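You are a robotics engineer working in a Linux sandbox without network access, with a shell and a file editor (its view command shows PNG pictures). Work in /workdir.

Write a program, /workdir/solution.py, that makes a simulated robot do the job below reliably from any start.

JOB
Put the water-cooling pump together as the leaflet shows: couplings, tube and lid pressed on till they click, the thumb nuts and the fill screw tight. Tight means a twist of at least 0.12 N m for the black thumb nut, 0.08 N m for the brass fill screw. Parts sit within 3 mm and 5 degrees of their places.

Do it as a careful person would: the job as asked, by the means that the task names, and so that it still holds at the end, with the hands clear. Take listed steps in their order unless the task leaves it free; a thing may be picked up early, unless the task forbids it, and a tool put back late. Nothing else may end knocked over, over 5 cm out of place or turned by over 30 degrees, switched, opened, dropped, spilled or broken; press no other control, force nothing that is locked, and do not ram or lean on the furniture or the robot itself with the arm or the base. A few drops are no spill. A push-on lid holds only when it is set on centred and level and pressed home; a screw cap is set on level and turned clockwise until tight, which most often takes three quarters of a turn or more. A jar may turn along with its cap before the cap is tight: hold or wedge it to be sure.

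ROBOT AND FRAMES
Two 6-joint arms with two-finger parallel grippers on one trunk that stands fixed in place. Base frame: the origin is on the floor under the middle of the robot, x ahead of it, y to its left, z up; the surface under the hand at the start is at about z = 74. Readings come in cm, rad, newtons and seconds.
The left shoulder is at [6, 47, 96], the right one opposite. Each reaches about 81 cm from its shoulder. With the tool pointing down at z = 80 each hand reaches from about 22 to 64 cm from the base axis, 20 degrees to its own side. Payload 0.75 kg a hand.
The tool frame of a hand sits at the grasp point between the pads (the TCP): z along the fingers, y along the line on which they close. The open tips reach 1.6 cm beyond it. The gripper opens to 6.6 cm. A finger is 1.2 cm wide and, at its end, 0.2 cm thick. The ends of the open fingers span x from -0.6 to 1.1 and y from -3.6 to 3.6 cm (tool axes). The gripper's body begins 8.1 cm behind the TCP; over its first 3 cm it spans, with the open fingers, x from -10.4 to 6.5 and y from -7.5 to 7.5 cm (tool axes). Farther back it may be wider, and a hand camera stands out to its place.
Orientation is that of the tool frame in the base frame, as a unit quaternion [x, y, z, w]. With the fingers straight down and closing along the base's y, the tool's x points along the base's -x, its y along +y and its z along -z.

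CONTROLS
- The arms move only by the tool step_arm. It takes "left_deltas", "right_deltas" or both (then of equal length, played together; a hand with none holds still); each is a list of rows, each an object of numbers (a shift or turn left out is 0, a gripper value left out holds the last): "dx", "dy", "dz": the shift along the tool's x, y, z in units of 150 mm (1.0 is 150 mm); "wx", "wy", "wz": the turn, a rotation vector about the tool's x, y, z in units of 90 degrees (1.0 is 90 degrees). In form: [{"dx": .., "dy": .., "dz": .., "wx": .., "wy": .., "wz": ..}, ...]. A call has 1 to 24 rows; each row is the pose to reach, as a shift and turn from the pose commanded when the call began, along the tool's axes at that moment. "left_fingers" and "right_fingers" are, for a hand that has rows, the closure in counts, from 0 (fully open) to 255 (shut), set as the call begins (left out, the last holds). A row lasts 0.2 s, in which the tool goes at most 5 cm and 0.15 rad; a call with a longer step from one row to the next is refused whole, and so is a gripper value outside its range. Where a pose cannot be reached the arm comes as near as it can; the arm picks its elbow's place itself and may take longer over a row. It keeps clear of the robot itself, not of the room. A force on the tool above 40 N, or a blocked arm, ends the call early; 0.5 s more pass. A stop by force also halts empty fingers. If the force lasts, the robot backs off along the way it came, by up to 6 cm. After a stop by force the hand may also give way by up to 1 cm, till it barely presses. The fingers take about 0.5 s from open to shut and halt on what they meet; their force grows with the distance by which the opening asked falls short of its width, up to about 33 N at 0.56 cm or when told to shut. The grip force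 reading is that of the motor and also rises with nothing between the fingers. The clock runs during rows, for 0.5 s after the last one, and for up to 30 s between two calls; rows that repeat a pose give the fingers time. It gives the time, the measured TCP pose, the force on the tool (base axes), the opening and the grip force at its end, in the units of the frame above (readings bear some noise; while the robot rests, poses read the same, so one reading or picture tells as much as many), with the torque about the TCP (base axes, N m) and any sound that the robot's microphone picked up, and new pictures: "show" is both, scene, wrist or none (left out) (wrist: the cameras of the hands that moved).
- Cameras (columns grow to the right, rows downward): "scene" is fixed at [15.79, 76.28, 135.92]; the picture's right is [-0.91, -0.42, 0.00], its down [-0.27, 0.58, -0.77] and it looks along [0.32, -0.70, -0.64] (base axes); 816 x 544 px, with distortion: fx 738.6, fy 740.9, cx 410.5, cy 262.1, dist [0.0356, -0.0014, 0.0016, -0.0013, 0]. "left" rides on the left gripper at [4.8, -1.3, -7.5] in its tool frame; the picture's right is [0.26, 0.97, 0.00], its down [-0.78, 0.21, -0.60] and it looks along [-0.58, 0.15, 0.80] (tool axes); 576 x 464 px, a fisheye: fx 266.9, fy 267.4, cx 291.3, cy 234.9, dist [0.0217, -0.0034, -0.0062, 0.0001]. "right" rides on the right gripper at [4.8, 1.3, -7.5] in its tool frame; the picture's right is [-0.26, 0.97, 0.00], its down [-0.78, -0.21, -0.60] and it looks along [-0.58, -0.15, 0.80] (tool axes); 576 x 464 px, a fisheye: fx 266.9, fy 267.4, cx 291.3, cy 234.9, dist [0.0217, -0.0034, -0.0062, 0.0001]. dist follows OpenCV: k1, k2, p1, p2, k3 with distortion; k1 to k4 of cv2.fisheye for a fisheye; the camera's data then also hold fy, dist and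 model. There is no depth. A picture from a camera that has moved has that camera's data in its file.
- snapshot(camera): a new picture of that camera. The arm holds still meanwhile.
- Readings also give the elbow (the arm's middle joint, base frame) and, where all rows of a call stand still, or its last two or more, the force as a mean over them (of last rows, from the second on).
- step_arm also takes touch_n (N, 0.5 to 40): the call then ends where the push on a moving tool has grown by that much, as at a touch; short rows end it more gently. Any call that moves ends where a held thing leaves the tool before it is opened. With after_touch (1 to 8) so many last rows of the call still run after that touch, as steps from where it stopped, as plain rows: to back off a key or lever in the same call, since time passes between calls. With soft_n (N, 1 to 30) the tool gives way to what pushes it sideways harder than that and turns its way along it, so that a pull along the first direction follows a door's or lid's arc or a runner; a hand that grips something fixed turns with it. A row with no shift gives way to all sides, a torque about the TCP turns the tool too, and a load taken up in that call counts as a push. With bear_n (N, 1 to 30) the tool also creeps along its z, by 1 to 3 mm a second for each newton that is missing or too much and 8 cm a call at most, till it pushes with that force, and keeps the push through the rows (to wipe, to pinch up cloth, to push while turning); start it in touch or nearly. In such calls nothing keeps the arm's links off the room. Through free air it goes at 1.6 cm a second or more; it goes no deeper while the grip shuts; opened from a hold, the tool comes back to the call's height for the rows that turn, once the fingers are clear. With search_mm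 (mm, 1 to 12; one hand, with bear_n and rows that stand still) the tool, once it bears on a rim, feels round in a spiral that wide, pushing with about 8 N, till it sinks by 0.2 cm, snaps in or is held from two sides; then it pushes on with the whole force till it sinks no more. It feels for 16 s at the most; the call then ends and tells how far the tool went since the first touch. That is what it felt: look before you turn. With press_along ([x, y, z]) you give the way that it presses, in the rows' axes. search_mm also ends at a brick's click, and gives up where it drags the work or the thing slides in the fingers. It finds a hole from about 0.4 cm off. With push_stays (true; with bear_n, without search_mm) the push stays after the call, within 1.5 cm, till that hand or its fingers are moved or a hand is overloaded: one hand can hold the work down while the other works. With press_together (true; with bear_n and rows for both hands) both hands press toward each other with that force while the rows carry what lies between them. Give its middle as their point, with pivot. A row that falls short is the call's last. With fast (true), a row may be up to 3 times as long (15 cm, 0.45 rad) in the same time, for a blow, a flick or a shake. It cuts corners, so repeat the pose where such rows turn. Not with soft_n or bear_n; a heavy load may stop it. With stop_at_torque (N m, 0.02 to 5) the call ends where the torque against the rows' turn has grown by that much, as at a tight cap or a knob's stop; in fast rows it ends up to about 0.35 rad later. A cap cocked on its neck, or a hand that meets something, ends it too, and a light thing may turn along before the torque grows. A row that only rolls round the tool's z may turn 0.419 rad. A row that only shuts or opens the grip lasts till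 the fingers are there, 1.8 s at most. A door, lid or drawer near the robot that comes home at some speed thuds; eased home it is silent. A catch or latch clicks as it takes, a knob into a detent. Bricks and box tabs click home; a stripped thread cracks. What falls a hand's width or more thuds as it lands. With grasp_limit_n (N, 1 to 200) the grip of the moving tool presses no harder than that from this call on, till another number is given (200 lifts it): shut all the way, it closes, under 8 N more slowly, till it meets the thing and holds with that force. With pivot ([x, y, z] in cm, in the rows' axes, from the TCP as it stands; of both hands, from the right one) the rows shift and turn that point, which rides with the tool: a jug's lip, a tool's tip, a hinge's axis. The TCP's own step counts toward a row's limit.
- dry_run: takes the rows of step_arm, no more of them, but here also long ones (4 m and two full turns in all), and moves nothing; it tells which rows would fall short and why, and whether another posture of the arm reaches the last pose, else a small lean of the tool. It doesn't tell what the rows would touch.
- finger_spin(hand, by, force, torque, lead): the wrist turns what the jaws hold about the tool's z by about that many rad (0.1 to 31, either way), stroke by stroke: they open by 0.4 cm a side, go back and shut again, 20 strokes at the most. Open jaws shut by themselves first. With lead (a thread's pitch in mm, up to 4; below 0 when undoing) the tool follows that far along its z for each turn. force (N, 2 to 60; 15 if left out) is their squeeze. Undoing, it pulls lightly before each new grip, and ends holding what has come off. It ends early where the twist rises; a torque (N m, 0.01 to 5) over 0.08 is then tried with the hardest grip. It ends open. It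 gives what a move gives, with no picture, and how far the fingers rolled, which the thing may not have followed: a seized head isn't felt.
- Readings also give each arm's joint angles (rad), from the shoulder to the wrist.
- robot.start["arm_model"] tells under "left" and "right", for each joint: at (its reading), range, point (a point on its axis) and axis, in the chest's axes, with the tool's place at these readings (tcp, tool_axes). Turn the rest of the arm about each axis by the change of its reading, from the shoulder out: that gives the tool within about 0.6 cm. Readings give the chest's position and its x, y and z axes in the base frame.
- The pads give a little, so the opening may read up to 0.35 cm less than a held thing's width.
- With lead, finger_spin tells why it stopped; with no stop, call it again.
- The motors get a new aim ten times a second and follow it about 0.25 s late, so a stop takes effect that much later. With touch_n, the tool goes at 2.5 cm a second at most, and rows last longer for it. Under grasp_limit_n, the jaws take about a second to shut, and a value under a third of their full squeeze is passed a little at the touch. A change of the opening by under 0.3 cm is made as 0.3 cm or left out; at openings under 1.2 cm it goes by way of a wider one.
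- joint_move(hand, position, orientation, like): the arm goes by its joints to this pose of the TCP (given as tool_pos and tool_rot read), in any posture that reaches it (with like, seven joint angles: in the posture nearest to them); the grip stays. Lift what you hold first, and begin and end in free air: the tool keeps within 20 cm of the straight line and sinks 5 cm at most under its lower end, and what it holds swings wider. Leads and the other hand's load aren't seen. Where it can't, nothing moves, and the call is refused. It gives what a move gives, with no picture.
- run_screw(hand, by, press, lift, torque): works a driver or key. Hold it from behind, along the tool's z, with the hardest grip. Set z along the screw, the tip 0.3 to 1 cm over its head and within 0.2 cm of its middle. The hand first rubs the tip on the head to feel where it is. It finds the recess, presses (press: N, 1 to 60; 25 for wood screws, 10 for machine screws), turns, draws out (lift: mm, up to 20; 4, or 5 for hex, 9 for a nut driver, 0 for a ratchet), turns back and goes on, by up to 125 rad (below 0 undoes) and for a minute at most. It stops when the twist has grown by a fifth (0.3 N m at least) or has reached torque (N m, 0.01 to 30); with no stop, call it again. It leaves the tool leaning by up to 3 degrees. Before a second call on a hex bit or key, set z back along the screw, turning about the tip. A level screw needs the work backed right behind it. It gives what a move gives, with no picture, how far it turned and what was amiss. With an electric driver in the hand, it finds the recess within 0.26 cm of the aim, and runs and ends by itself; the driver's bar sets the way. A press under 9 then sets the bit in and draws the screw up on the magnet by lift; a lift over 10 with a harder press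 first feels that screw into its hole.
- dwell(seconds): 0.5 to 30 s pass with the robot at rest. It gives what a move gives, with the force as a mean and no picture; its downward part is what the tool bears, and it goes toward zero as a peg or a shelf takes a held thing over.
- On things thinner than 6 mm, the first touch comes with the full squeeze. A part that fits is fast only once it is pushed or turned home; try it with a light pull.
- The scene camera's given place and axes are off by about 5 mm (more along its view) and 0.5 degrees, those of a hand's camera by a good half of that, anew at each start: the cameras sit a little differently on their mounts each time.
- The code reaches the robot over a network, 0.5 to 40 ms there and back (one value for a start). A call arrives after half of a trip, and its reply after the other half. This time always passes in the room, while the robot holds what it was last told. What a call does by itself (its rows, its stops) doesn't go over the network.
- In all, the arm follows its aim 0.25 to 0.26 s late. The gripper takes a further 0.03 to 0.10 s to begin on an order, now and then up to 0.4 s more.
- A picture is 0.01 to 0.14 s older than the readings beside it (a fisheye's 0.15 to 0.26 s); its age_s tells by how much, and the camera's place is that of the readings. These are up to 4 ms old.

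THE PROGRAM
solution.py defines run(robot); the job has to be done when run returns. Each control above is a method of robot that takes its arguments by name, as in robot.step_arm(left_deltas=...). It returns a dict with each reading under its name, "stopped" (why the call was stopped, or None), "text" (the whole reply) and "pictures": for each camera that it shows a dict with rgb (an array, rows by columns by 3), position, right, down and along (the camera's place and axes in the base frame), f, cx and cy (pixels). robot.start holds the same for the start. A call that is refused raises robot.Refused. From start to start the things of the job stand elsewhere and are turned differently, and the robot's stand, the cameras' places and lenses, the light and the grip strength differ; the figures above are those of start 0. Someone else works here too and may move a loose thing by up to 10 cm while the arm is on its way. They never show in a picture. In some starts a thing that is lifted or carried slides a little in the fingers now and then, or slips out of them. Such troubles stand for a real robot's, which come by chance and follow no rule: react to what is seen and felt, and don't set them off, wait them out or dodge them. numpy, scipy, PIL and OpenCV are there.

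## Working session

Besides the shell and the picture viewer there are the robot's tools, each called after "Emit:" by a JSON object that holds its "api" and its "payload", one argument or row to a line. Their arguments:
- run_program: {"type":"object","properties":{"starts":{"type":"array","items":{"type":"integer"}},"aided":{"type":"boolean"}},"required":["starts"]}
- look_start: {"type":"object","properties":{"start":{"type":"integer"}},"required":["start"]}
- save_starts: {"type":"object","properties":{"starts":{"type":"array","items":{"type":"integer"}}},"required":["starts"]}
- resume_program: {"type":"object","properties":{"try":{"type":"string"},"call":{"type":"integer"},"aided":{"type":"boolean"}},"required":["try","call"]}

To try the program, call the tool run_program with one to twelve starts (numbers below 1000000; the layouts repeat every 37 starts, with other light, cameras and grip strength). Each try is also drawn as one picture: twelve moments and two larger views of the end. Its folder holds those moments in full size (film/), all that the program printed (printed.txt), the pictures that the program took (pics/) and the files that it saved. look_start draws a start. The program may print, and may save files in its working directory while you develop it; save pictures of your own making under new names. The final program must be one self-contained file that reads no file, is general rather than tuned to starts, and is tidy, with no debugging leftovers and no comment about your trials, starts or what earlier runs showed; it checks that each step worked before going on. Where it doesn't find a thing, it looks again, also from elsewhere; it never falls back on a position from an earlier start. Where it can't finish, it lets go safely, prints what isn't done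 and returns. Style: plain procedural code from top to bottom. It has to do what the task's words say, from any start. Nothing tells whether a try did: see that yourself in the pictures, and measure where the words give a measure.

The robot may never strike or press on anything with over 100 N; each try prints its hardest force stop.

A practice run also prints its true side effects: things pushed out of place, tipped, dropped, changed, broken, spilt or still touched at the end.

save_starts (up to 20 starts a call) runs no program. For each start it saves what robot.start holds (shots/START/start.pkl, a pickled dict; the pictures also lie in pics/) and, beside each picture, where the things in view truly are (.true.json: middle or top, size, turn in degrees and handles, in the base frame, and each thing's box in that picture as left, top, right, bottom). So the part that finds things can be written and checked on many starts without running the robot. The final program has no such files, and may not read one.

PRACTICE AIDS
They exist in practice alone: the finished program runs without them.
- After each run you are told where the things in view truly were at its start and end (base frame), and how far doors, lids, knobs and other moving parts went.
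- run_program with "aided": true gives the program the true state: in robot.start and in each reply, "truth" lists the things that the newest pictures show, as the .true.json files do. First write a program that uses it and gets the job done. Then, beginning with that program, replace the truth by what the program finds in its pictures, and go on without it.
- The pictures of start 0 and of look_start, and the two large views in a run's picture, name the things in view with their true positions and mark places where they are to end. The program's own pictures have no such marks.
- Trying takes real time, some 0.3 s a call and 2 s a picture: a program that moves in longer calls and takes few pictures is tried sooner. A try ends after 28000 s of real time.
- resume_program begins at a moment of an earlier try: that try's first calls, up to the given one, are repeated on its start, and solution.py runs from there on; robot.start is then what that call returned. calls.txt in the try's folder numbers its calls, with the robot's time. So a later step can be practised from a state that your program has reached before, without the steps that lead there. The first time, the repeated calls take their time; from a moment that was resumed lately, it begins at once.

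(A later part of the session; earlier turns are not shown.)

```bash
cd /workdir && cat src/a_geom.py src/b_models.py src/d_arm.py src/e_move.py
```

```text
import functools
import itertools
import re
import time

import cv2
import numpy as np
from scipy.spatial.transform import Rotation

cv2.setNumThreads(1)

X, Y, Z = np.eye(3)
DEG = np.pi / 180


# ---------------------------------------------------------------- geometry

def norm(v):
    return float(np.linalg.norm(v))


def unit(v):
    return v / (np.linalg.norm(v, axis=-1, keepdims=True) + 1e-12)


def rot(w):
    return cv2.Rodrigues(np.asarray(w, float))[0]


def rotvec(R):
    return Rotation.from_matrix(R).as_rotvec()


def frame(p=(0, 0, 0), R=None):
    T = np.eye(4)
    T[:3, 3] = p
    if R is not None:
        T[:3, :3] = R
    return T


def inv(T):
    return frame(-T[:3, :3].T @ T[:3, 3], T[:3, :3].T)


def at(T, points):
    return np.asarray(points, float) @ T[:3, :3].T + T[:3, 3]


def shifted(T, d):
    return frame(T[:3, 3] + d, T[:3, :3])


def twisted(T, twist, centre):
    """T turned by twist[3:] about centre, then shifted by twist[:3]."""
    R = rot(twist[3:])
    return frame(centre + twist[:3] + R @ (T[:3, 3] - centre), R @ T[:3, :3])


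def gap(A, B):
    """Shift and turn that lead from pose A to pose B."""
    return np.r_[B[:3, 3] - A[:3, 3], rotvec(B[:3, :3] @ A[:3, :3].T)]


def align(a, b):
    """The smallest rotation that turns direction a into b."""
    axis = np.cross(a, b)
    if norm(axis) < 1e-9 and a @ b < 0:
        return rot(unit(np.cross(a, X if abs(a[0]) < 0.9 else Y)) * np.pi)
    return rot(unit(axis) * np.arctan2(norm(axis), a @ b))


def heading(v):
    return float(np.arctan2(v[1], v[0]))


def way(angle):
    return np.array([np.cos(angle), np.sin(angle), 0.0])


def wrap(angle):
    return (angle + np.pi) % (2 * np.pi) - np.pi


def angle_between(a, b):
    return float(np.arctan2(norm(np.cross(a, b)), a @ b))


# ---------------------------------------------------------------- the parts (cm, z up, foot at z = 0)

MAT, BESIDE_MAT = np.array([[100.0, 140, 117], [169, 157, 134]])
# Colour facing up, colour facing sideways, and how much of the brightness is mere reflection.
LOOKS = {
    "black": (52, 53, 55, 22, 29, 25, 0),
    "hole": (32, 33, 33, 28, 31, 30, 0),
    "pit": (88, 89, 87, 88, 89, 87, 0),
    "white": (203, 204, 201, 125, 137, 128, 0),
    "steel": (175, 175, 175, 100, 140, 117, 0.5),
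    "bright": (175, 175, 175, 45, 45, 45, 0),
    "chrome": (160, 161, 160, 105, 130, 115, 1),
    "brass": (175, 140, 58, 80, 86, 31, 0.6),
    "orange": (202, 129, 64, 100, 60, 19, 0),
    "brown": (79, 43, 14, 79, 43, 14, 0),
    "red": (158, 58, 54, 106, 38, 37, 0),
    "blue": (62, 104, 173, 30, 58, 95, 0),
    "mesh": (66, 88, 88, 58, 79, 80, 0),
    "clear": (126, 148, 146, 110, 138, 128, 0.3),
    "pink": (168, 120, 131, 95, 60, 67, 0),
}


def box(length, width, z0, z1, look):
    half = np.array([length / 2, width / 2, 0])
    return {"low": -half + z0 * Z, "high": half + z1 * Z, "look": look}


def drum(diameter, z0, z1, look, xy=(0, 0), bore=0.0):
    return {"r": diameter / 2, "bore": bore / 2, "z": (z0, z1), "xy": np.array(xy, float), "look": look}


def spot(diameter, z, look, xy=(0, 0)):
    return drum(diameter, z, z, look, xy)


STUDS = [(6.1, 1.9), (-6.1, -1.9), (6.1, -1.9), (-6.1, 1.9)]
PORTS = [(3.0, 1.5), (3.0, -1.5)]
WELL = (-1.8, 0.0)
SHAPES = {
    "body": [box(15.92, 8.7, 0.52, 0.53, "steel"), box(14, 5.6, 0.53, 4.05, "black"),
             drum(4.13, 4.05, 4.48, "bright", WELL, 3.53)] + [drum(0.45, 4.05, 6.9, "chrome", xy) for xy in STUDS],
    "top": [box(14, 5.6, 0, 2.19, "white"), drum(3.77, 2.19, 3.2, "white", WELL), spot(1.67, 3.201, "pit", WELL),
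            drum(3.9, 2.39, 2.67, "red", WELL)] + [spot(0.62, 2.191, "hole", xy) for xy in STUDS]
           + [spot(1.08, 2.191, "pit", xy) for xy in PORTS],
    "impeller": [drum(2.79, 0, 1.35, "black"), drum(3.43, 1.35, 2.33, "orange"), spot(1.14, 2.331, "brown")],
    "ring": [drum(4.93, 0, 0.37, "red", bore=4.18)],
    "nut": [drum(1.56, 0, 1.39, "black")],
    "coupling": [drum(0.92, 0, 0.75, "chrome"), drum(1.79, 0.75, 2.07, "chrome"), drum(1.06, 2.07, 3.5, "chrome"),
                 spot(0.73, 3.501, "hole")],
    "strainer": [drum(1.6, 0, 1.26, "blue"), drum(1.55, 1.26, 5.0, "mesh"), drum(1.6, 5.0, 5.52, "blue")],
    "tube": [drum(4.86, 0, 1.23, "black", bore=4.03), drum(4.6, 1.23, 9.02, "clear", bore=4.3)],
    "lid": [drum(3.7, 0, 0.82, "black", bore=1.31), drum(4.9, 0.82, 2.08, "black", bore=1.31)],
    "screw": [drum(1.15, 0, 0.8, "brass"), drum(2.12, 0.8, 2.0, "brass")],
    "seal holder": [box(6.8, 6.8, 0, 0.4, "pink"), box(1.6, 6.8, 0.4, 1.28, "pink"), drum(1.6, 1.28, 1.8, "pink")],
    "fitting holder": [box(19, 4, 0, 0.36, "pink")] + [
        drum(outer, 0.36, 1.31, "pink", (x, 0), inner)
        for x, outer, inner in ((-7.27, 1.92, 1.05), (-2.42, 1.92, 1.09), (2.43, 2.54, 1.72), (7.27, 2.13, 1.29))],
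}

# The finger on the tool's +y side, with y counted from its pad.
FINGER_LINES = [((0.835, 0, 1.6), (-0.13, 0, 1.6), 8, 0.12, 0.85),
                ((-0.13, 0, 1.6), (-2.396, 0.61, -4.8), 16, 0.03, 0.7),
                ((0.835, 0.23, 1.6), (1.828, 2.21, -3.2), 16, 0.03, 0.7)]
FINGER_BODIES = [[(0.835, 0, 1.6), (-0.13, 0, 1.6), (0.835, 0.23, 1.6), (-0.13, 0.23, 1.6), (1.9, 0.5, -3.4),
                  (1.9, 2.25, -3.3), (-2.36, 0.61, -4.8), (-2.36, 2.6, -4.8)],
                 [(x, y, z) for y in (0.6, 2.6) for x, z in ((1.9, -3.4), (2.65, -4.0), (2.85, -4.8), (1, -5))],
                 [(x, y, z) for y in (0.6, 3.0) for x, z in ((2.4, -5.2), (2.4, -7.5), (-2.3, -7.5), (-2.3, -4.8))]]

# Per joint: the sag under gravity, the lag from friction, errors too small to correct (rad), and N cm per rad.
SAG = np.array([0, 7.5, -4.5, 0, 3, 0]) / 1000
FRICTION = np.array([5.5, 12, 8.5, 4, 4, 4.5]) / 1000
SLACK = np.array([0.8, 1.2, 1.8, 2, 2, 4]) / 1000
STIFFNESS = np.array([60, 265, 227, 10, 37, 10]) * 100.0

# ---------------------------------------------------------------- arm models

HANDS = ("left", "right")
JOINTS = [0, 1, 3, 4, 5, 6]
ARM = {}


def other(hand):
    return HANDS[1 - HANDS.index(hand)]


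def spin(angle):
    c, s = np.cos(angle), np.sin(angle)
    return np.array([[c, -s, 0], [s, c, 0], [0, 0, 1]])


def nod(angle):
    c, s = np.cos(angle), np.sin(angle)
    return np.array([[c, 0, s], [0, 1, 0], [-s, 0, c]])


def pointing(yaw, pitch=0.0):
    """Fingers down with the camera looking along yaw; pitch lifts the fingertips that way."""
    return spin(yaw) @ nod(np.pi - pitch)


def read_arm_model(start, hand):
    model = start["arm_model"][hand]
    points = np.array(model["point"])[JOINTS] + start["chest position"]
    upper, sign = points[2] - points[1], np.sign(model["axis"][0][2])
    signs = np.array([sign, 1, 1, sign, 1, sign])
    ARM[hand] = {
        "shoulder": points[1], "signs": signs, "range": np.sort(np.array(model["range"])[JOINTS] * signs[:, None]),
        "links": (norm(upper), norm(points[4] - points[2]),
                  norm(np.array(model["tcp"]) + start["chest position"] - points[4])),
        "crank": angle_between(upper, Z) * np.sign(upper @ way(sign * model["at"][0])) - model["at"][1],
        "zero": np.zeros(6), "held": None, "gain": np.ones(3)}


def forward(hand, q):
    arm = ARM[hand]
    base = spin(q[0])
    forearm = base @ nod(q[1] + q[2])
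    R = forearm @ spin(q[3]) @ nod(q[4]) @ spin(q[5])
    upper = base @ nod(q[1] + arm["crank"])[:, 2]
    return frame(arm["shoulder"] + np.array([upper, forearm[:, 2], R[:, 2]]).T @ arm["links"], R)


def backward(hand, T):
    """Joint angles for a tool pose, elbow up and wrist bent down; stretched where it is too far."""
    arm = ARM[hand]
    a, b, c = arm["links"]
    wrist = T[:3, 3] - c * T[:3, 2] - arm["shoulder"]
    span = norm(wrist)
    bend = np.arccos(np.clip((span ** 2 - a * a - b * b) / (2 * a * b), -1, 1))
    upper = np.arccos(wrist[2] / span) - np.arctan2(b * np.sin(bend), a + b * np.cos(bend))
    R = (spin(heading(wrist)) @ nod(upper + bend)).T @ T[:3, :3]
    return np.array([heading(wrist), upper - arm["crank"], bend + arm["crank"], np.arctan2(R[1, 2], R[0, 2]),
                     np.arccos(np.clip(R[2, 2], -1, 1)), np.arctan2(R[2, 1], -R[2, 0])])


def jacobian(hand, q):
    T = forward(hand, q)
    return np.array([gap(T, forward(hand, q + 1e-4 * e)) / 1e-4 for e in np.eye(6)]).T


def joints_for(hand, T, margin=0.03):
    """The motor angles that truly put the tool at T, or None where that is out of reach."""
    true = backward(hand, T)
    q = true - ARM[hand]["zero"]
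    low, high = ARM[hand]["range"].T
    within = (q > low + margin).all() and (q < high - margin).all()
    return q if within and 0.4 < q[2] < 2.7 and true[2] > 0.25 and q[4] > 0.15 and abs(q[3]) < 2 else None


def tool(hand):
    """Where the tool truly is, by the last reading."""
    return forward(hand, ARM[hand]["q"] + ARM[hand]["zero"])


def radial(hand, p):
    return heading(p - ARM[hand]["shoulder"])


def stretch(hand, p):
    return norm((p - ARM[hand]["shoulder"])[:2])


def adjust(sightings, poses, hands):
    """Finds the motors' zero errors, the cameras' mounts and the poses of things on the table.

    A sighting is (hand, motor angles, key of the thing, its pose in the camera's frame, information).
    """
    keys = sorted({s[2] for s in sightings})
    start = {h: 12 * i for i, h in enumerate(hands)}
    start.update({k: 12 * len(hands) + 3 * i for i, k in enumerate(keys)})
    x = np.zeros(12 * len(hands) + 3 * len(keys))
    spread = np.r_[[0.03, 0.012, 0.012, 0.04, 0.04, 0.04, 0.025, 0.02, 0.035, 0.004, 0.004, 0.004] * len(hands),
                   [5, 5, 0.5] * len(keys)]
    for h in hands:
        x[start[h]:start[h] + 6] = ARM[h]["zero"]

    def mount(h, v):
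        return twisted(ARM[h]["seen mount"], v, np.zeros(3))

    def thing(k, v):
        return twisted(poses[k], np.r_[v[:2], 0, 0, 0, v[2]], poses[k][:3, 3])

    def miss(s, v):
        camera = forward(s[0], s[1] + v[:6]) @ mount(s[0], v[6:12])
        return gap(s[3], inv(camera) @ thing(s[2], v[12:]))

    for robust in (30, 10, 4, 3, 3):
        H, g = np.diag(spread ** -2.0), -x / spread ** 2
        for s in sightings:
            index = np.r_[start[s[0]] + np.arange(12), start[s[2]] + np.arange(3)]
            r = miss(s, x[index])
            J = np.array([miss(s, x[index] + 1e-5 * e) - r for e in np.eye(15)]).T / 1e-5
            W = s[4] / (1 + r @ s[4] @ r / robust ** 2)
            H[np.ix_(index, index)] += J.T @ W @ J
            g[index] -= J.T @ W @ r
        x += np.linalg.solve(H, g)
    for h in hands:
        ARM[h]["zero"] = x[start[h]:start[h] + 6]
        ARM[h]["mount"] = mount(h, x[start[h] + 6:start[h] + 12])
    return {k: thing(k, x[start[k]:start[k] + 3]) for k in keys}


def sighting(pic, key, T, cov):
    """What a fit tells about a thing's pose, in the frame of the camera."""
    turn = np.kron(np.eye(2), pic["T"][:3, :3].T)
    seen = inv(pic["T"]) @ T
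    wobble = np.vstack([np.cross(np.eye(3), seen[:3, 3]).T, np.eye(3)]) * 0.002
    cov = turn @ cov @ turn.T + wobble @ wobble.T + np.diag([0.03, 0.03, 0.03, 0.002, 0.002, 0.002]) ** 2
    return pic["hand"], pic["q"], key, seen, np.linalg.inv(cov)


# ---------------------------------------------------------------- moving the arms

STATE = {"clicks": 0}


class Mishap(Exception):
    """A step did not go as planned."""


def read(reply):
    for hand in HANDS:
        if hand + "_tool_pos" in reply:
            arm = ARM[hand]
            turn = Rotation.from_quat(reply[hand + "_tool_rot"]).as_matrix()
            arm["q"] = backward(hand, frame(reply[hand + "_tool_pos"], turn))
            arm["width"] = reply[hand + "_gripper_width"]
            arm["force"] = np.array(reply[hand + "_wrist_force"])
            if arm["held"]:
                THINGS[arm["held"]] = tool(hand) @ arm["grip"]


def call(control, **args):
    try:
        reply = getattr(STATE["robot"], control)(**args)
    except STATE["robot"].Refused as refusal:
        raise Mishap("the robot refused a call: %s" % refusal) from None
    read(reply)
    STATE["clicks"] += bool(re.search(r"heard:.*(snap|click)", reply["text"]))
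    return reply


def row(base, T):
    d = inv(base) @ T
    values = np.r_[d[:3, 3] / 15, rotvec(d[:3, :3]) / (90 * DEG)]
    return dict(zip(("dx", "dy", "dz", "wx", "wy", "wz"), map(float, values)))


def play(hand, aims, **options):
    """Sends a list of motor aims as rows. Returns the last reply."""
    arm, last, poses = ARM[hand], forward(hand, ARM[hand]["aim"]), []
    for aim in aims:
        T = forward(hand, aim)
        step = gap(last, T)
        parts = int(max(norm(step[:3]) / 4.5, norm(step[3:]) / 0.14)) + 1
        poses += [twisted(last, step * (k + 1) / parts, last[:3, 3]) for k in range(parts)]
        last = T
    show = options.pop("show", "none")
    for first in range(0, len(poses), 24):
        base, chunk = forward(hand, arm["aim"]), poses[first:first + 24]
        reply = call("step_arm", **{hand + "_deltas": [row(base, T) for T in chunk]},
                     show=show if first + 24 >= len(poses) else "none", **options)
        arm["aim"] = backward(hand, chunk[-1])
        short = re.search(r"short by ([\d.]+) cm", reply["text"])
        if short and float(short[1]) < 1.5 and not reply["stopped"]:
            arm["aim"] = arm["q"] - SAG
        elif short or reply["stopped"]:
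            arm["aim"] = arm["q"].copy()
            raise Mishap(reply["stopped"] or "a pose is out of reach")
    return reply


def between(hand, A, B, share, arc):
    """A pose on the way from A to B: on the straight line, or on the arc that the joints make."""
    T = forward(hand, (1 - share) * backward(hand, A) + share * backward(hand, B))
    return T if arc else frame((1 - share) * A[:3, 3] + share * B[:3, 3], T[:3, :3])


def move(hand, T, pace=3.0, free=True, arc=False, **options):
    """Takes the tool to T, aiming each joint beyond its goal by what friction holds back."""
    arm, start = ARM[hand], tool(hand)
    turn = np.abs(backward(hand, T) - backward(hand, start)).max()
    length = max(norm(gap(start, T)[:3]) / pace, turn / (0.05 * pace), 0.1)
    times = np.linspace(0, 1, int(np.ceil(length * 1.4 + 0.8)) + 1)[1:]
    settled, side, aims = arm["q"].copy(), np.zeros(6), []
    for s in 0.6 * np.sin(times * np.pi / 2) + 0.4 * times * (2 - times):
        q = backward(hand, between(hand, start, T, s, arc)) - arm["zero"]
        moves = np.abs(q - settled) > SLACK
        side, settled = np.where(moves, np.sign(q - settled), side), np.where(moves, q, settled)
        aims.append(q - SAG + side * FRICTION)
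    reply = play(hand, aims + [aims[-1], q - SAG if free else aims[-1]], **options)
    if free:
        arm["aim"] += np.clip(arm["q"] - q, -0.02, 0.02) * np.where(side, 0.5, 0.2)
    return reply


def pressing(hand, T, force):
    """The motor aims with which the tool, stopped at T, pushes straight down with this force."""
    q = backward(hand, T)
    extra = -force * jacobian(hand, q)[2] / STIFFNESS
    return q - ARM[hand]["zero"] - SAG + extra + np.sign(extra) * FRICTION * [0, 1, 1, 0, 0, 0]
```

```bash
cd /workdir && cat src/g_plan.py
```

```text
# ---------------------------------------------------------------- room for the hands

OBSTACLES = {}
# The trunk's front and top (x, z), and the balls on the hand (centre, radius) that the robot keeps off it.
TRUNK = np.array([16.7, 83.7])
HAND_BALLS = np.array([(x, side * y, z, r) for side in (1, -1) for x, y, z, r in (
    (0, 3.3, -1.6, 2.8), (0, 3.4, -5, 4), (0, 3.6, -9, 4.8), (-2, 1.1, -14, 6.3), (0, 0, -20, 6))])


def distance(shape, p):
    """Distance of points (in the shape's axes) from a shape; below zero inside it."""
    best = np.full(len(p), np.inf)
    for s in shape:
        if "low" in s:
            d = np.maximum(s["low"] - p, p - s["high"])
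        else:
            r = np.linalg.norm(p[:, :2] - s["xy"], axis=1)
            d = np.c_[np.maximum(r - s["r"], s["bore"] - r if s["bore"] else -9),
                      np.maximum(s["z"][0] - p[:, 2], p[:, 2] - s["z"][1])]
        best = np.minimum(best, np.linalg.norm(np.maximum(d, 0), axis=1) + np.minimum(d.max(1), 0))
    return best


@functools.lru_cache(None)
def hand_points(width):
    """Points on the gripper in the tool frame; the fourth column is the room that each needs."""
    points = []
    for back in (0, 0.7, 1.5, 2.5, 3.6, 5, 6.5, 8):
        for x in np.linspace(-0.13 - min(0.354 * back, 2.3), 0.835 + min(0.3 * back, 2), 3):
            for y in (max(0, min(0.15 * back - 0.3, 0.6)), min(0.23 + 0.41 * back, 3)):
                points += [(x, side * (width / 2 + y), 1.6 - back, 0.15 + 0.05 * back) for side in (1, -1)]
    for z in (-8.1, -11.1, -15):
        points += [(x, y, z, 1.0) for x in (-3.4, -1, 1, 3.4) for y in np.linspace(-7.5, 7.5, 8)]
        points += [(x, y, z, 1.0) for x in (-10.4, -8, -5.7, 5, 6.5) for y in (-3, 0, 3)]
    points += [(x, y, -6.8, 0.8) for x in (3.5, 6) for y in (-2, 0, 2)]
    points += [(0, 0, z, 6.0) for z in (-18, -22, -26)]
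    return np.array(points)


@functools.lru_cache(None)
def thing_points(name):
    points = outline(SHAPES[kind(name)], 50 * X, 0.4 if kind(name) not in OBLONG else 1.0)[0]
    return np.c_[points, np.full(len(points), 0.2)]


def scenery(without=None):
    """Everything that stands in the way, as shape, inverse pose, middle and radius."""
    items = [(shape_of(name), T) for name, T in THINGS.items() if name != without] + list(OBSTACLES.values())
    return [(shape, inv(T), at(T, centre), radius) for shape, T in items for centre, radius in [bounds(shape)]]


def room(world, T, points, limit=2.0):
    """The least gap, up to a limit, between the scenery and points that ride on pose T."""
    p, need = at(T, points[:, :3]), points[:, 3]
    for shape, back, centre, radius in world:
        near = np.linalg.norm(p - centre, axis=1) < radius + need + limit
        if near.any():
            limit = min(limit, (distance(shape, at(back, p[near])) - need[near]).min())
    return limit


def above_table(T, points):
    return (at(T, points[:, :3])[:, 2] - np.maximum(points[:, 3] - 0.2, 0)).min() - TABLE


def from_trunk(T):
    beyond = np.maximum(at(T, HAND_BALLS[:, :3])[:, ::2] - TRUNK, 0)
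    return (np.hypot(*beyond.T) - HAND_BALLS[:, 3]).min()


def strain(hand, T, width, world, lift=2.5):
    """How awkward a pose of the hand is; infinite where it can't go there and lift off again."""
    q, points = joints_for(hand, T), hand_points(width)
    if q is None or joints_for(hand, shifted(T, lift * Z)) is None:
        return np.inf
    trunk = from_trunk(forward(hand, q)) if T[0, 3] < 40 else 9
    if above_table(T, points) < 0.03 or trunk < 0.1:
        return np.inf
    free = room(world, T, points)
    if free < 0:
        return np.inf
    return (1 / (free + 0.25) + 4 * max(0, 0.65 - q[2]) + 0.1 * abs(q[5]) + 0.3 * abs(q[3])
            + 3 * max(0, q[4] - 1.9) + 2 * max(0, 0.4 - q[4]) + 1.5 * max(0, 1.8 - trunk))


def arm_gets_there(hand, T):
    """Asks the robot whether it would meet its own body at this pose."""
    arm = ARM[hand]
    over, goal = (backward(hand, shifted(T, d)) - arm["zero"] for d in (8 * Z, -0.2 * X - 0.2 * Z))
    base, path = forward(hand, arm["aim"]), list(np.linspace(arm["aim"], over, 21)[1:]) + [goal]
    text = call("dry_run", **{hand + "_deltas": [row(base, forward(hand, q)) for q in path]})["text"]
    return not re.search(r"\b%d\b.*\(row.*robot's body" % len(path), text)


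# ---------------------------------------------------------------- planning

def hold(point, pad, opening, squeeze, across=None, side=0.0):
    """The grip point on a part, its place on the pads (tool x, z), the opening before, the force,
    the part's axis along which the pads have to close, and how far beside the point they do."""
    return {"point": point, "pad": pad, "opening": opening, "squeeze": squeeze, "across": across, "side": side}


MOUNTING = {
    "impeller": hold((0, 0, 2.05), (0.35, 1.3), 5.2, 12),
    "ring": hold((0, 0, 0.2), (0.3, 1.48), 1.3, 8, side=2.25),
    "top": hold((-0.2, 0, 1.1), (0.25, 1.0), 6.6, 200, Y),
    "nut": hold((0, 0, 0.8), (0.2, 1.05), 3.0, 200),
    "coupling": hold((0, 0, 2.95), (0.35, 1.05), 3.0, 200),
    "strainer": hold((0, 0, 4.4), (0.35, 1.05), 3.2, 8),
    "tube": hold((0, 0, 3.0), (0.35, 0.5), 6.2, 200),
    "lid": hold((0, 0, 1.55), (0.35, 1.05), 6.4, 200),
    "screw": hold((0, 0, 1.5), (0.2, 1.1), 3.6, 200),
}
MOVING = {
    **MOUNTING, "body": hold((0, 0, 3.0), (0.35, 0.5), 6.6, 200, Y),
    "impeller": hold((0, 0, 1.7), (0.35, 1.0), 5.2, 15), "nut": hold((0, 0, 0.9), (0.35, 1.15), 3.0, 25),
    "coupling": hold((0, 0, 1.55), (0.35, 1.15), 3.0, 25), "tube": hold((0, 0, 5.8), (0.35, 0.4), 6.2, 25),
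}
SPARE = {
    "body": [hold((x, 0, 3.0), (0.35, 0.5), 6.6, 200, Y) for x in (-5, -3, 3, 5)],
    "top": [hold((x, 0, 1.1), (0.25, 1.0), 6.6, 200, Y) for x in (-2.5, 2.5)]
    + [hold((*WELL, 2.85), (0.35, 1.2), 5.8, 200)],
    "coupling": [hold((0, 0, 1.75), (0.35, 1.1), 5.2, 20, Z)],
    "tube": [hold((0, 0, z), (0.35, 0.4), 6.2, 200) for z in (2.5, 7.5)],
}
SEATS = {"impeller": (*WELL, 2.78), "ring": (*WELL, 4.05), "top": (0, 0, 4.05),
         **{"nut %d" % (i + 1): (*xy, 6.24) for i, xy in enumerate(STUDS)},
         **{"coupling %d" % (i + 1): (*xy, 5.42) for i, xy in enumerate(PORTS)},
         "strainer": (*WELL, 6.2), "tube": (*WELL, 6.23), "lid": (*WELL, 14.4), "screw": (*WELL, 15.76)}
# How far over its seat a part must hover to be clear of the pump.
HOVER = {"impeller": 2.2, "ring": 1.3, "top": 3.3, "nut": 1.1, "coupling": 1.3, "strainer": 1.6, "tube": 6.2,
         "lid": 1.4, "screw": 1.3}
OBLONG = ("body", "top")
THREADED = ("nut", "screw")
YAWS = np.arange(24) * 15 * DEG
FAILED = []


def stance(T):
    """1 for upright, 0 for lying, -1 for upside down."""
    return int(T[2, 2] > 0.7) - int(T[2, 2] < -0.7)


def pump():
    """Where the pump is, or where it is about to be moved."""
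    return STATE.get("pump goal", {**LAST_SEEN, **THINGS}["body"])


def by_cost(options):
    return sorted(options, key=lambda option: option["cost"])


def closing_headings(P, across):
    """The level directions along which the pads can close on a thing at P; None if any will do."""
    if across is None and stance(P):
        return None
    line = np.cross(Z, P[:3, 2]) if across is None else P[:3, :3] @ across
    return [heading(line), heading(-line)] if abs(line[2]) < 0.4 else []


def grasps(name, P, holds, pitches, world, hands=HANDS, skews=(0,)):
    """The ways to take a thing that rests at P, the best first."""
    found = []
    for grip in holds:
        (x, z), lines = grip["pad"], closing_headings(P, grip["across"])
        yaws = [(yaw, 0) for yaw in YAWS] if lines is None else [
            (line + (90 + skew) * DEG, skew) for line in lines for skew in skews]
        for hand, pitch, (yaw, skew), y in itertools.product(hands, pitches, yaws, {grip["side"], -grip["side"]}):
            R, centre = pointing(yaw, pitch * DEG), at(P, grip["point"])
            centre[2] = max(centre[2], TABLE + 1.68 - z, TABLE + 0.8 * bool(pitch))
            T, opening = frame(centre - R @ [0.35 if pitch else x, y, z], R), min(6.6, grip["opening"] + abs(skew) / 30)
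            cost = strain(hand, T, opening, world) + abs(pitch) / 30 + abs(skew) / 15 + 0.4 * (grip is not holds[0])
            if cost < np.inf:
                cost += 2 * sum(h == hand and norm(gap(U, T) * [1, 1, 1, 3, 3, 3]) < 1.5 for h, U in FAILED)
                found.append({"cost": cost, "hand": hand, "tool": T, "pitch": pitch, "skew": skew, "hold": grip,
                              "opening": opening, "grip": squared(inv(T) @ P, grip), "place": None})
    return by_cost(found)


def squared(pose, grip):
    """The pose in the tool frame that a thing takes when the pads close on it."""
    point = at(pose, grip["point"])
    if grip["side"]:
        return shifted(pose, (np.sign(point[1]) * (grip["side"] - 0.02) - point[1]) * Y)
    axis = pose[:3, 2] if grip["across"] is None else pose[:3, :3] @ grip["across"]
    turn = align(axis, unit(axis * ([1, 0, 1] if grip["across"] is None else Y)))
    return twisted(pose, np.r_[-point[1] * Y, rotvec(turn)], point)


def girth(name, pose, opening):
    """The opening at which the pads meet a thing that has this pose in the tool frame."""
    widths = np.arange(opening, 0, -0.05)
    pads = np.stack(np.meshgrid((0, 0.2, 0.35, 0.5, 0.7), widths / 2, (0.6, 1.0, 1.3, 1.55)), -1)
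    touch = distance(SHAPES[kind(name)], at(inv(pose), pads.reshape(-1, 3))).reshape(len(widths), -1).min(1) < 0
    return widths[touch.argmax()]


def seat_hands(name, B, far=59.0):
    """The hands that can hold a part upright over its seat."""
    seat, grip, arm = at(B, SEATS[name]), MOUNTING[kind(name)], ARM["left"]
    wrist = seat[2] + grip["point"][2] + grip["pad"][1] + HOVER[kind(name)] + 1.5 + arm["links"][2] - arm["shoulder"][2]
    return [hand for hand in HANDS if 24 < stretch(hand, seat) < np.sqrt(far ** 2 - wrist ** 2) and seat[0] > 25]


def seat_poses(name, hand, grip, world):
    """The poses of a part on its seat in which this hand can hold it, the best first."""
    B, part, found = pump(), kind(name), []
    seat, opening = at(B, SEATS[name]), MOUNTING[part]["opening"]
    for turn in (0,) if part == "top" else YAWS:
        P = frame(seat, B[:3, :3] @ spin(turn))
        T = shifted(P @ inv(grip), (1.3 if part == "ring" else 0.2) * Z)
        if part in THREADED and (room(world, T, hand_points(opening)) < 0 or from_trunk(T) < 0):
            return []
        cost = strain(hand, T, opening, world, HOVER[part] + 1.3)
        if cost < np.inf:
            cost += 0.5 * unit(B[:2, 3] - seat[:2]) @ T[:2, 0]
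            found.append({"cost": cost + 0.6 * joints_for(hand, T)[5] * (part in THREADED), "pose": P})
    return by_cost(found)


def mounting_plans(name, P, world, seated):
    """The grasps that take an upright part straight to its seat. The dict seated remembers the seat's costs."""
    plans = []
    pitches, hands = ((0, 20, 35), HANDS) if name == "top" else ((0,), seat_hands(name, pump()))
    for grasp in grasps(name, P, [MOUNTING[kind(name)]], pitches, world, hands) if stance(P) == 1 else ():
        grip = grasp["grip"]
        key = (grasp["hand"], round(grip[1, 3]), grasp["pitch"], name == "top" and grip[0, 0] > 0)
        if key not in seated:
            seated[key] = seat_poses(name, grasp["hand"], grip, scenery(name))
        if seated[key]:
            plans.append({**grasp, "cost": grasp["cost"] + seated[key][0]["cost"]})
    return by_cost(plans)


def resting(name, R, spot, level=TABLE):
    """The pose of a thing that rests on a level surface with its middle over a spot."""
    P = frame((0, 0, 0), R)
    low = at(P, thing_points(name)[:, :3])[:, 2].min()
    return frame(np.r_[(spot - middle(name, P))[:2], level - low], R)


def spots():
    grid = np.array([(x, y, TABLE) for x in range(25, 60, 2) for y in range(-44, 46, 2)], float)
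    return grid[on_mat(grid) > 4]


def tipping_grasps(name, P, world):
    """The grasps after which a quarter turn of the wrist brings the part nearer to upright."""
    found = grasps(name, P, [MOVING[kind(name)]], (48, 52, 56, -34, -38, -42), world)
    return [g for g in found if stance(P) or g["tool"][:2, 2] @ P[:2, 2] < 0]


def progress(name, P, world, seated):
    """3: ready to be mounted, 2: upright, 1: can be stood up, 0: none of these."""
    if stance(P) == 1:
        return 3 if mounting_plans(name, P, world, seated) else 2
    return int(stance(P) == 0 and bool(tipping_grasps(name, P, world)))


def placing(name, grasp, turn, spot, wanted, world, seated):
    """The grasp with a pose on this spot that gets the part as far as wanted, or None."""
    hand, pitch, grip, points, tried = grasp["hand"], grasp["pitch"], grasp["grip"], thing_points(name), 0
    for yaw in radial(hand, spot) + np.array([0, 30, -30, 60, -60, 90, -90, 120, -120, 150, -150, 180]) * DEG:
        R = pointing(yaw, (pitch - turn * np.sign(pitch)) * DEG)
        if joints_for(hand, frame(spot + 2 * Z, R)) is None:
            continue
        R = R @ grip[:3, :3]
        P = resting(name, align(R[:, 2], np.sign(R[2, 2]) * Z if stance(R) else unit(R[:, 2] * [1, 1, 0])) @ R, spot)
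        if (strain(hand, P @ inv(grip), grasp["hold"]["opening"], world) < 3.5 and room(world, P, points) > 1.2
                and on_mat(at(P, points[:, :3])).min() > 1):
            if progress(name, P, world, seated) >= wanted:
                return {**grasp, "place": P}
            tried += 1
            if stance(P) == 1 and name != "top" or tried > 5:
                return None


def placings(name, options, turn, wanted, keep_off=()):
    """The best few ways to put a part down after one of these grasps and a turn of the wrist."""
    picks = list({(g["hand"], g["pitch"], id(g["hold"])): g for g in options[::-1]}.values())
    places, world, seated = spots(), scenery(name) + list(keep_off), {}
    free = np.min([distance(shape, at(back, places + z * Z)) for shape, back, _, _ in world for z in (0.3, 2)], 0)
    free = np.minimum(free - 0.5 * bounds(SHAPES[kind(name)])[1], 8)
    away = np.linalg.norm(places - middle(name), axis=1)
    takers = (seat_hands(name, pump()) if wanted > 1 else ()) or HANDS
    awkward = np.array([min(abs(stretch(hand, s) - 44) for hand in takers) for s in places])
    cost = 6 / np.maximum(free, 0.1) + 0.06 * awkward + 0.02 * away
    usable = (free > 1.5) & (awkward < (13.5 if wanted == 3 else 30)) & (away > (0 if turn else 6))
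    tries = by_cost({"cost": cost[i] + g["cost"], "spot": places[i], "grasp": g} for i in np.flatnonzero(usable) for g in picks
                    if stretch(g["hand"], places[i]) < 60 + 0.3 * max(0, g["pitch"] - turn * np.sign(g["pitch"])))
    plans = (placing(name, t["grasp"], turn, t["spot"], wanted, world, seated) for t in tries[:500])
    return itertools.islice(filter(None, plans), 3)


def relay_plans(name, keep_off=()):
    """Ways to put a part down elsewhere, nearer to being mounted where that can be."""
    P, world, holds = THINGS[name], scenery(), [MOVING[kind(name)]] + SPARE.get(kind(name), [])
    level = grasps(name, P, holds[:1], (0, 20, 35, 48, 56, -20), world) or grasps(
        name, P, holds, (0, 20, 35, 48, 56, 64, -20, -35), world, HANDS, (0, 15, -15, 30, -30, 42, -42))
    tipping = [] if stance(P) == 1 else tipping_grasps(name, P, world)
    stages = {1: [(level, 0, 3), (level, 0, 2)], 0: [(tipping, 90, 3), (tipping, 90, 2), (level, 0, 1), (level, 0, 0)],
              -1: [(tipping, 90, 1), (level, 0, 0)]}[stance(P)]
    for stage in stages:
        yield from placings(name, *stage, keep_off)


def in_the_way(name):
    """A loose part without which this one could be grasped, or None."""
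    for thing in sorted(THINGS, key=lambda t: norm(middle(t) - middle(name)))[1:5]:
        if thing in SEATS and thing != "ring" and grasps(
                name, THINGS[name], [MOVING[kind(name)]], (0, 20, 35, 48, 56, -20), scenery(thing)):
            return thing


def needs_relay(name, B):
    P = THINGS[name]
    return stance(P) != 1 or all(stretch(hand, P[:3, 3]) > 58.5 for hand in seat_hands(name, B))


def pump_cost(B):
    """About how much work the rest of the job takes with the pump at B."""
    cost = 0.0
    for name in SEATS:
        if name not in MOUNTED:
            hands = seat_hands(name, B, 57.8)
            if not hands:
                return np.inf
            cost += 0.015 * max(0, min(stretch(hand, at(B, SEATS[name])) for hand in hands) - 48)
            if name in THINGS:
                cost += needs_relay(name, B) * (0.5 if name not in ("ring", "top") else 2)
    return cost


def slide_path(B, P):
    twist = gap(B, P)
    count = int(norm(twist[:3]) / 1.5 + abs(twist[5]) / 0.2) + 2
    return [twisted(B, share * twist, B[:3, 3]) for share in np.linspace(0, 1, count)]


def pump_plans(must):
    """Ways to slide the pump to where the job is easier, each with the parts that have to make room."""
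    B, plans = THINGS["body"], []
    marks = {name: at(T, thing_points(name)[::2, :3]) for name, T in THINGS.items() if name != "body"}
    for name, (shape, T) in OBSTACLES.items():
        points = at(T, outline(shape, 50 * X, 1.0)[0])
        marks[name] = points[points[:, 2] < TABLE + 8]
    names, first = list(marks), np.cumsum([0] + [len(m) for m in marks.values()])[:-1]
    marks, plate = np.vstack(list(marks.values())), SHAPES["body"][0]["high"]
    fixed = np.array([name not in SEATS or name == "ring" for name in names])
    wanted = np.array([3.0 if name in OBSTACLES or name == "ring" else 1.5 for name in names])

    def gaps(T):
        beyond = np.maximum(np.abs(at(inv(T), marks)[:, :2]) - plate[:2], 0)
        return np.minimum.reduceat(np.hypot(*beyond.T), first)

    places, now = [], gaps(B)
    for spot, turn in itertools.product(spots(), np.arange(-90, 91, 22.5) * DEG):
        P = frame(np.r_[spot[:2], B[2, 3]], spin(turn) @ B[:3, :3])
        if min(stretch(hand, spot) for hand in HANDS) < 57 and 4 * must < norm(spot - B[:3, 3]) < 30:
            if (gaps(P) > wanted)[fixed].all() and on_mat(at(P, thing_points("body")[:, :3])).min() > 1.5:
                places.append({"cost": pump_cost(P) + 0.05 * norm(spot - B[:3, 3]) + 0.4 * abs(turn), "place": P})
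    picks = grasps("body", B, [MOVING["body"]] + SPARE["body"], (0, 15, 30, 40, 50), scenery())
    limit = 99 if must else pump_cost(B) - 1.5
    walls = [item for item, name in zip(scenery("body"), [n for n in THINGS if n != "body"] + list(OBSTACLES))
             if name not in SEATS]
    for option in by_cost(places):
        if option["cost"] > limit:
            break
        P, path = option["place"], slide_path(B, option["place"])
        along = np.array([gaps(T) for T in path])
        hit = (along.min(0) < np.minimum(1.0, now - 0.1)) | (along[-1] < wanted)
        blockers = [name for name, h in zip(names, hit) if h]
        cost = option["cost"] + 0.15 * np.maximum(0, 4 - along[-1])[~hit].sum()
        if hit[fixed].any() or cost > limit:
            continue
        cost += sum(0.3 if needs_relay(name, P) else 0.8 for name in blockers) + ("top" in blockers)
        for grasp in picks if cost < limit else ():
            effort = max(strain(grasp["hand"], T @ inv(B) @ grasp["tool"], 6.6, walls) for T in path[::-2])
            if effort < np.inf:
                plans.append({**grasp, "cost": cost + 0.2 * (effort + grasp["cost"]), "place": P, "blockers": blockers})
                limit = min(limit, plans[-1]["cost"])
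    return by_cost(plans)
```

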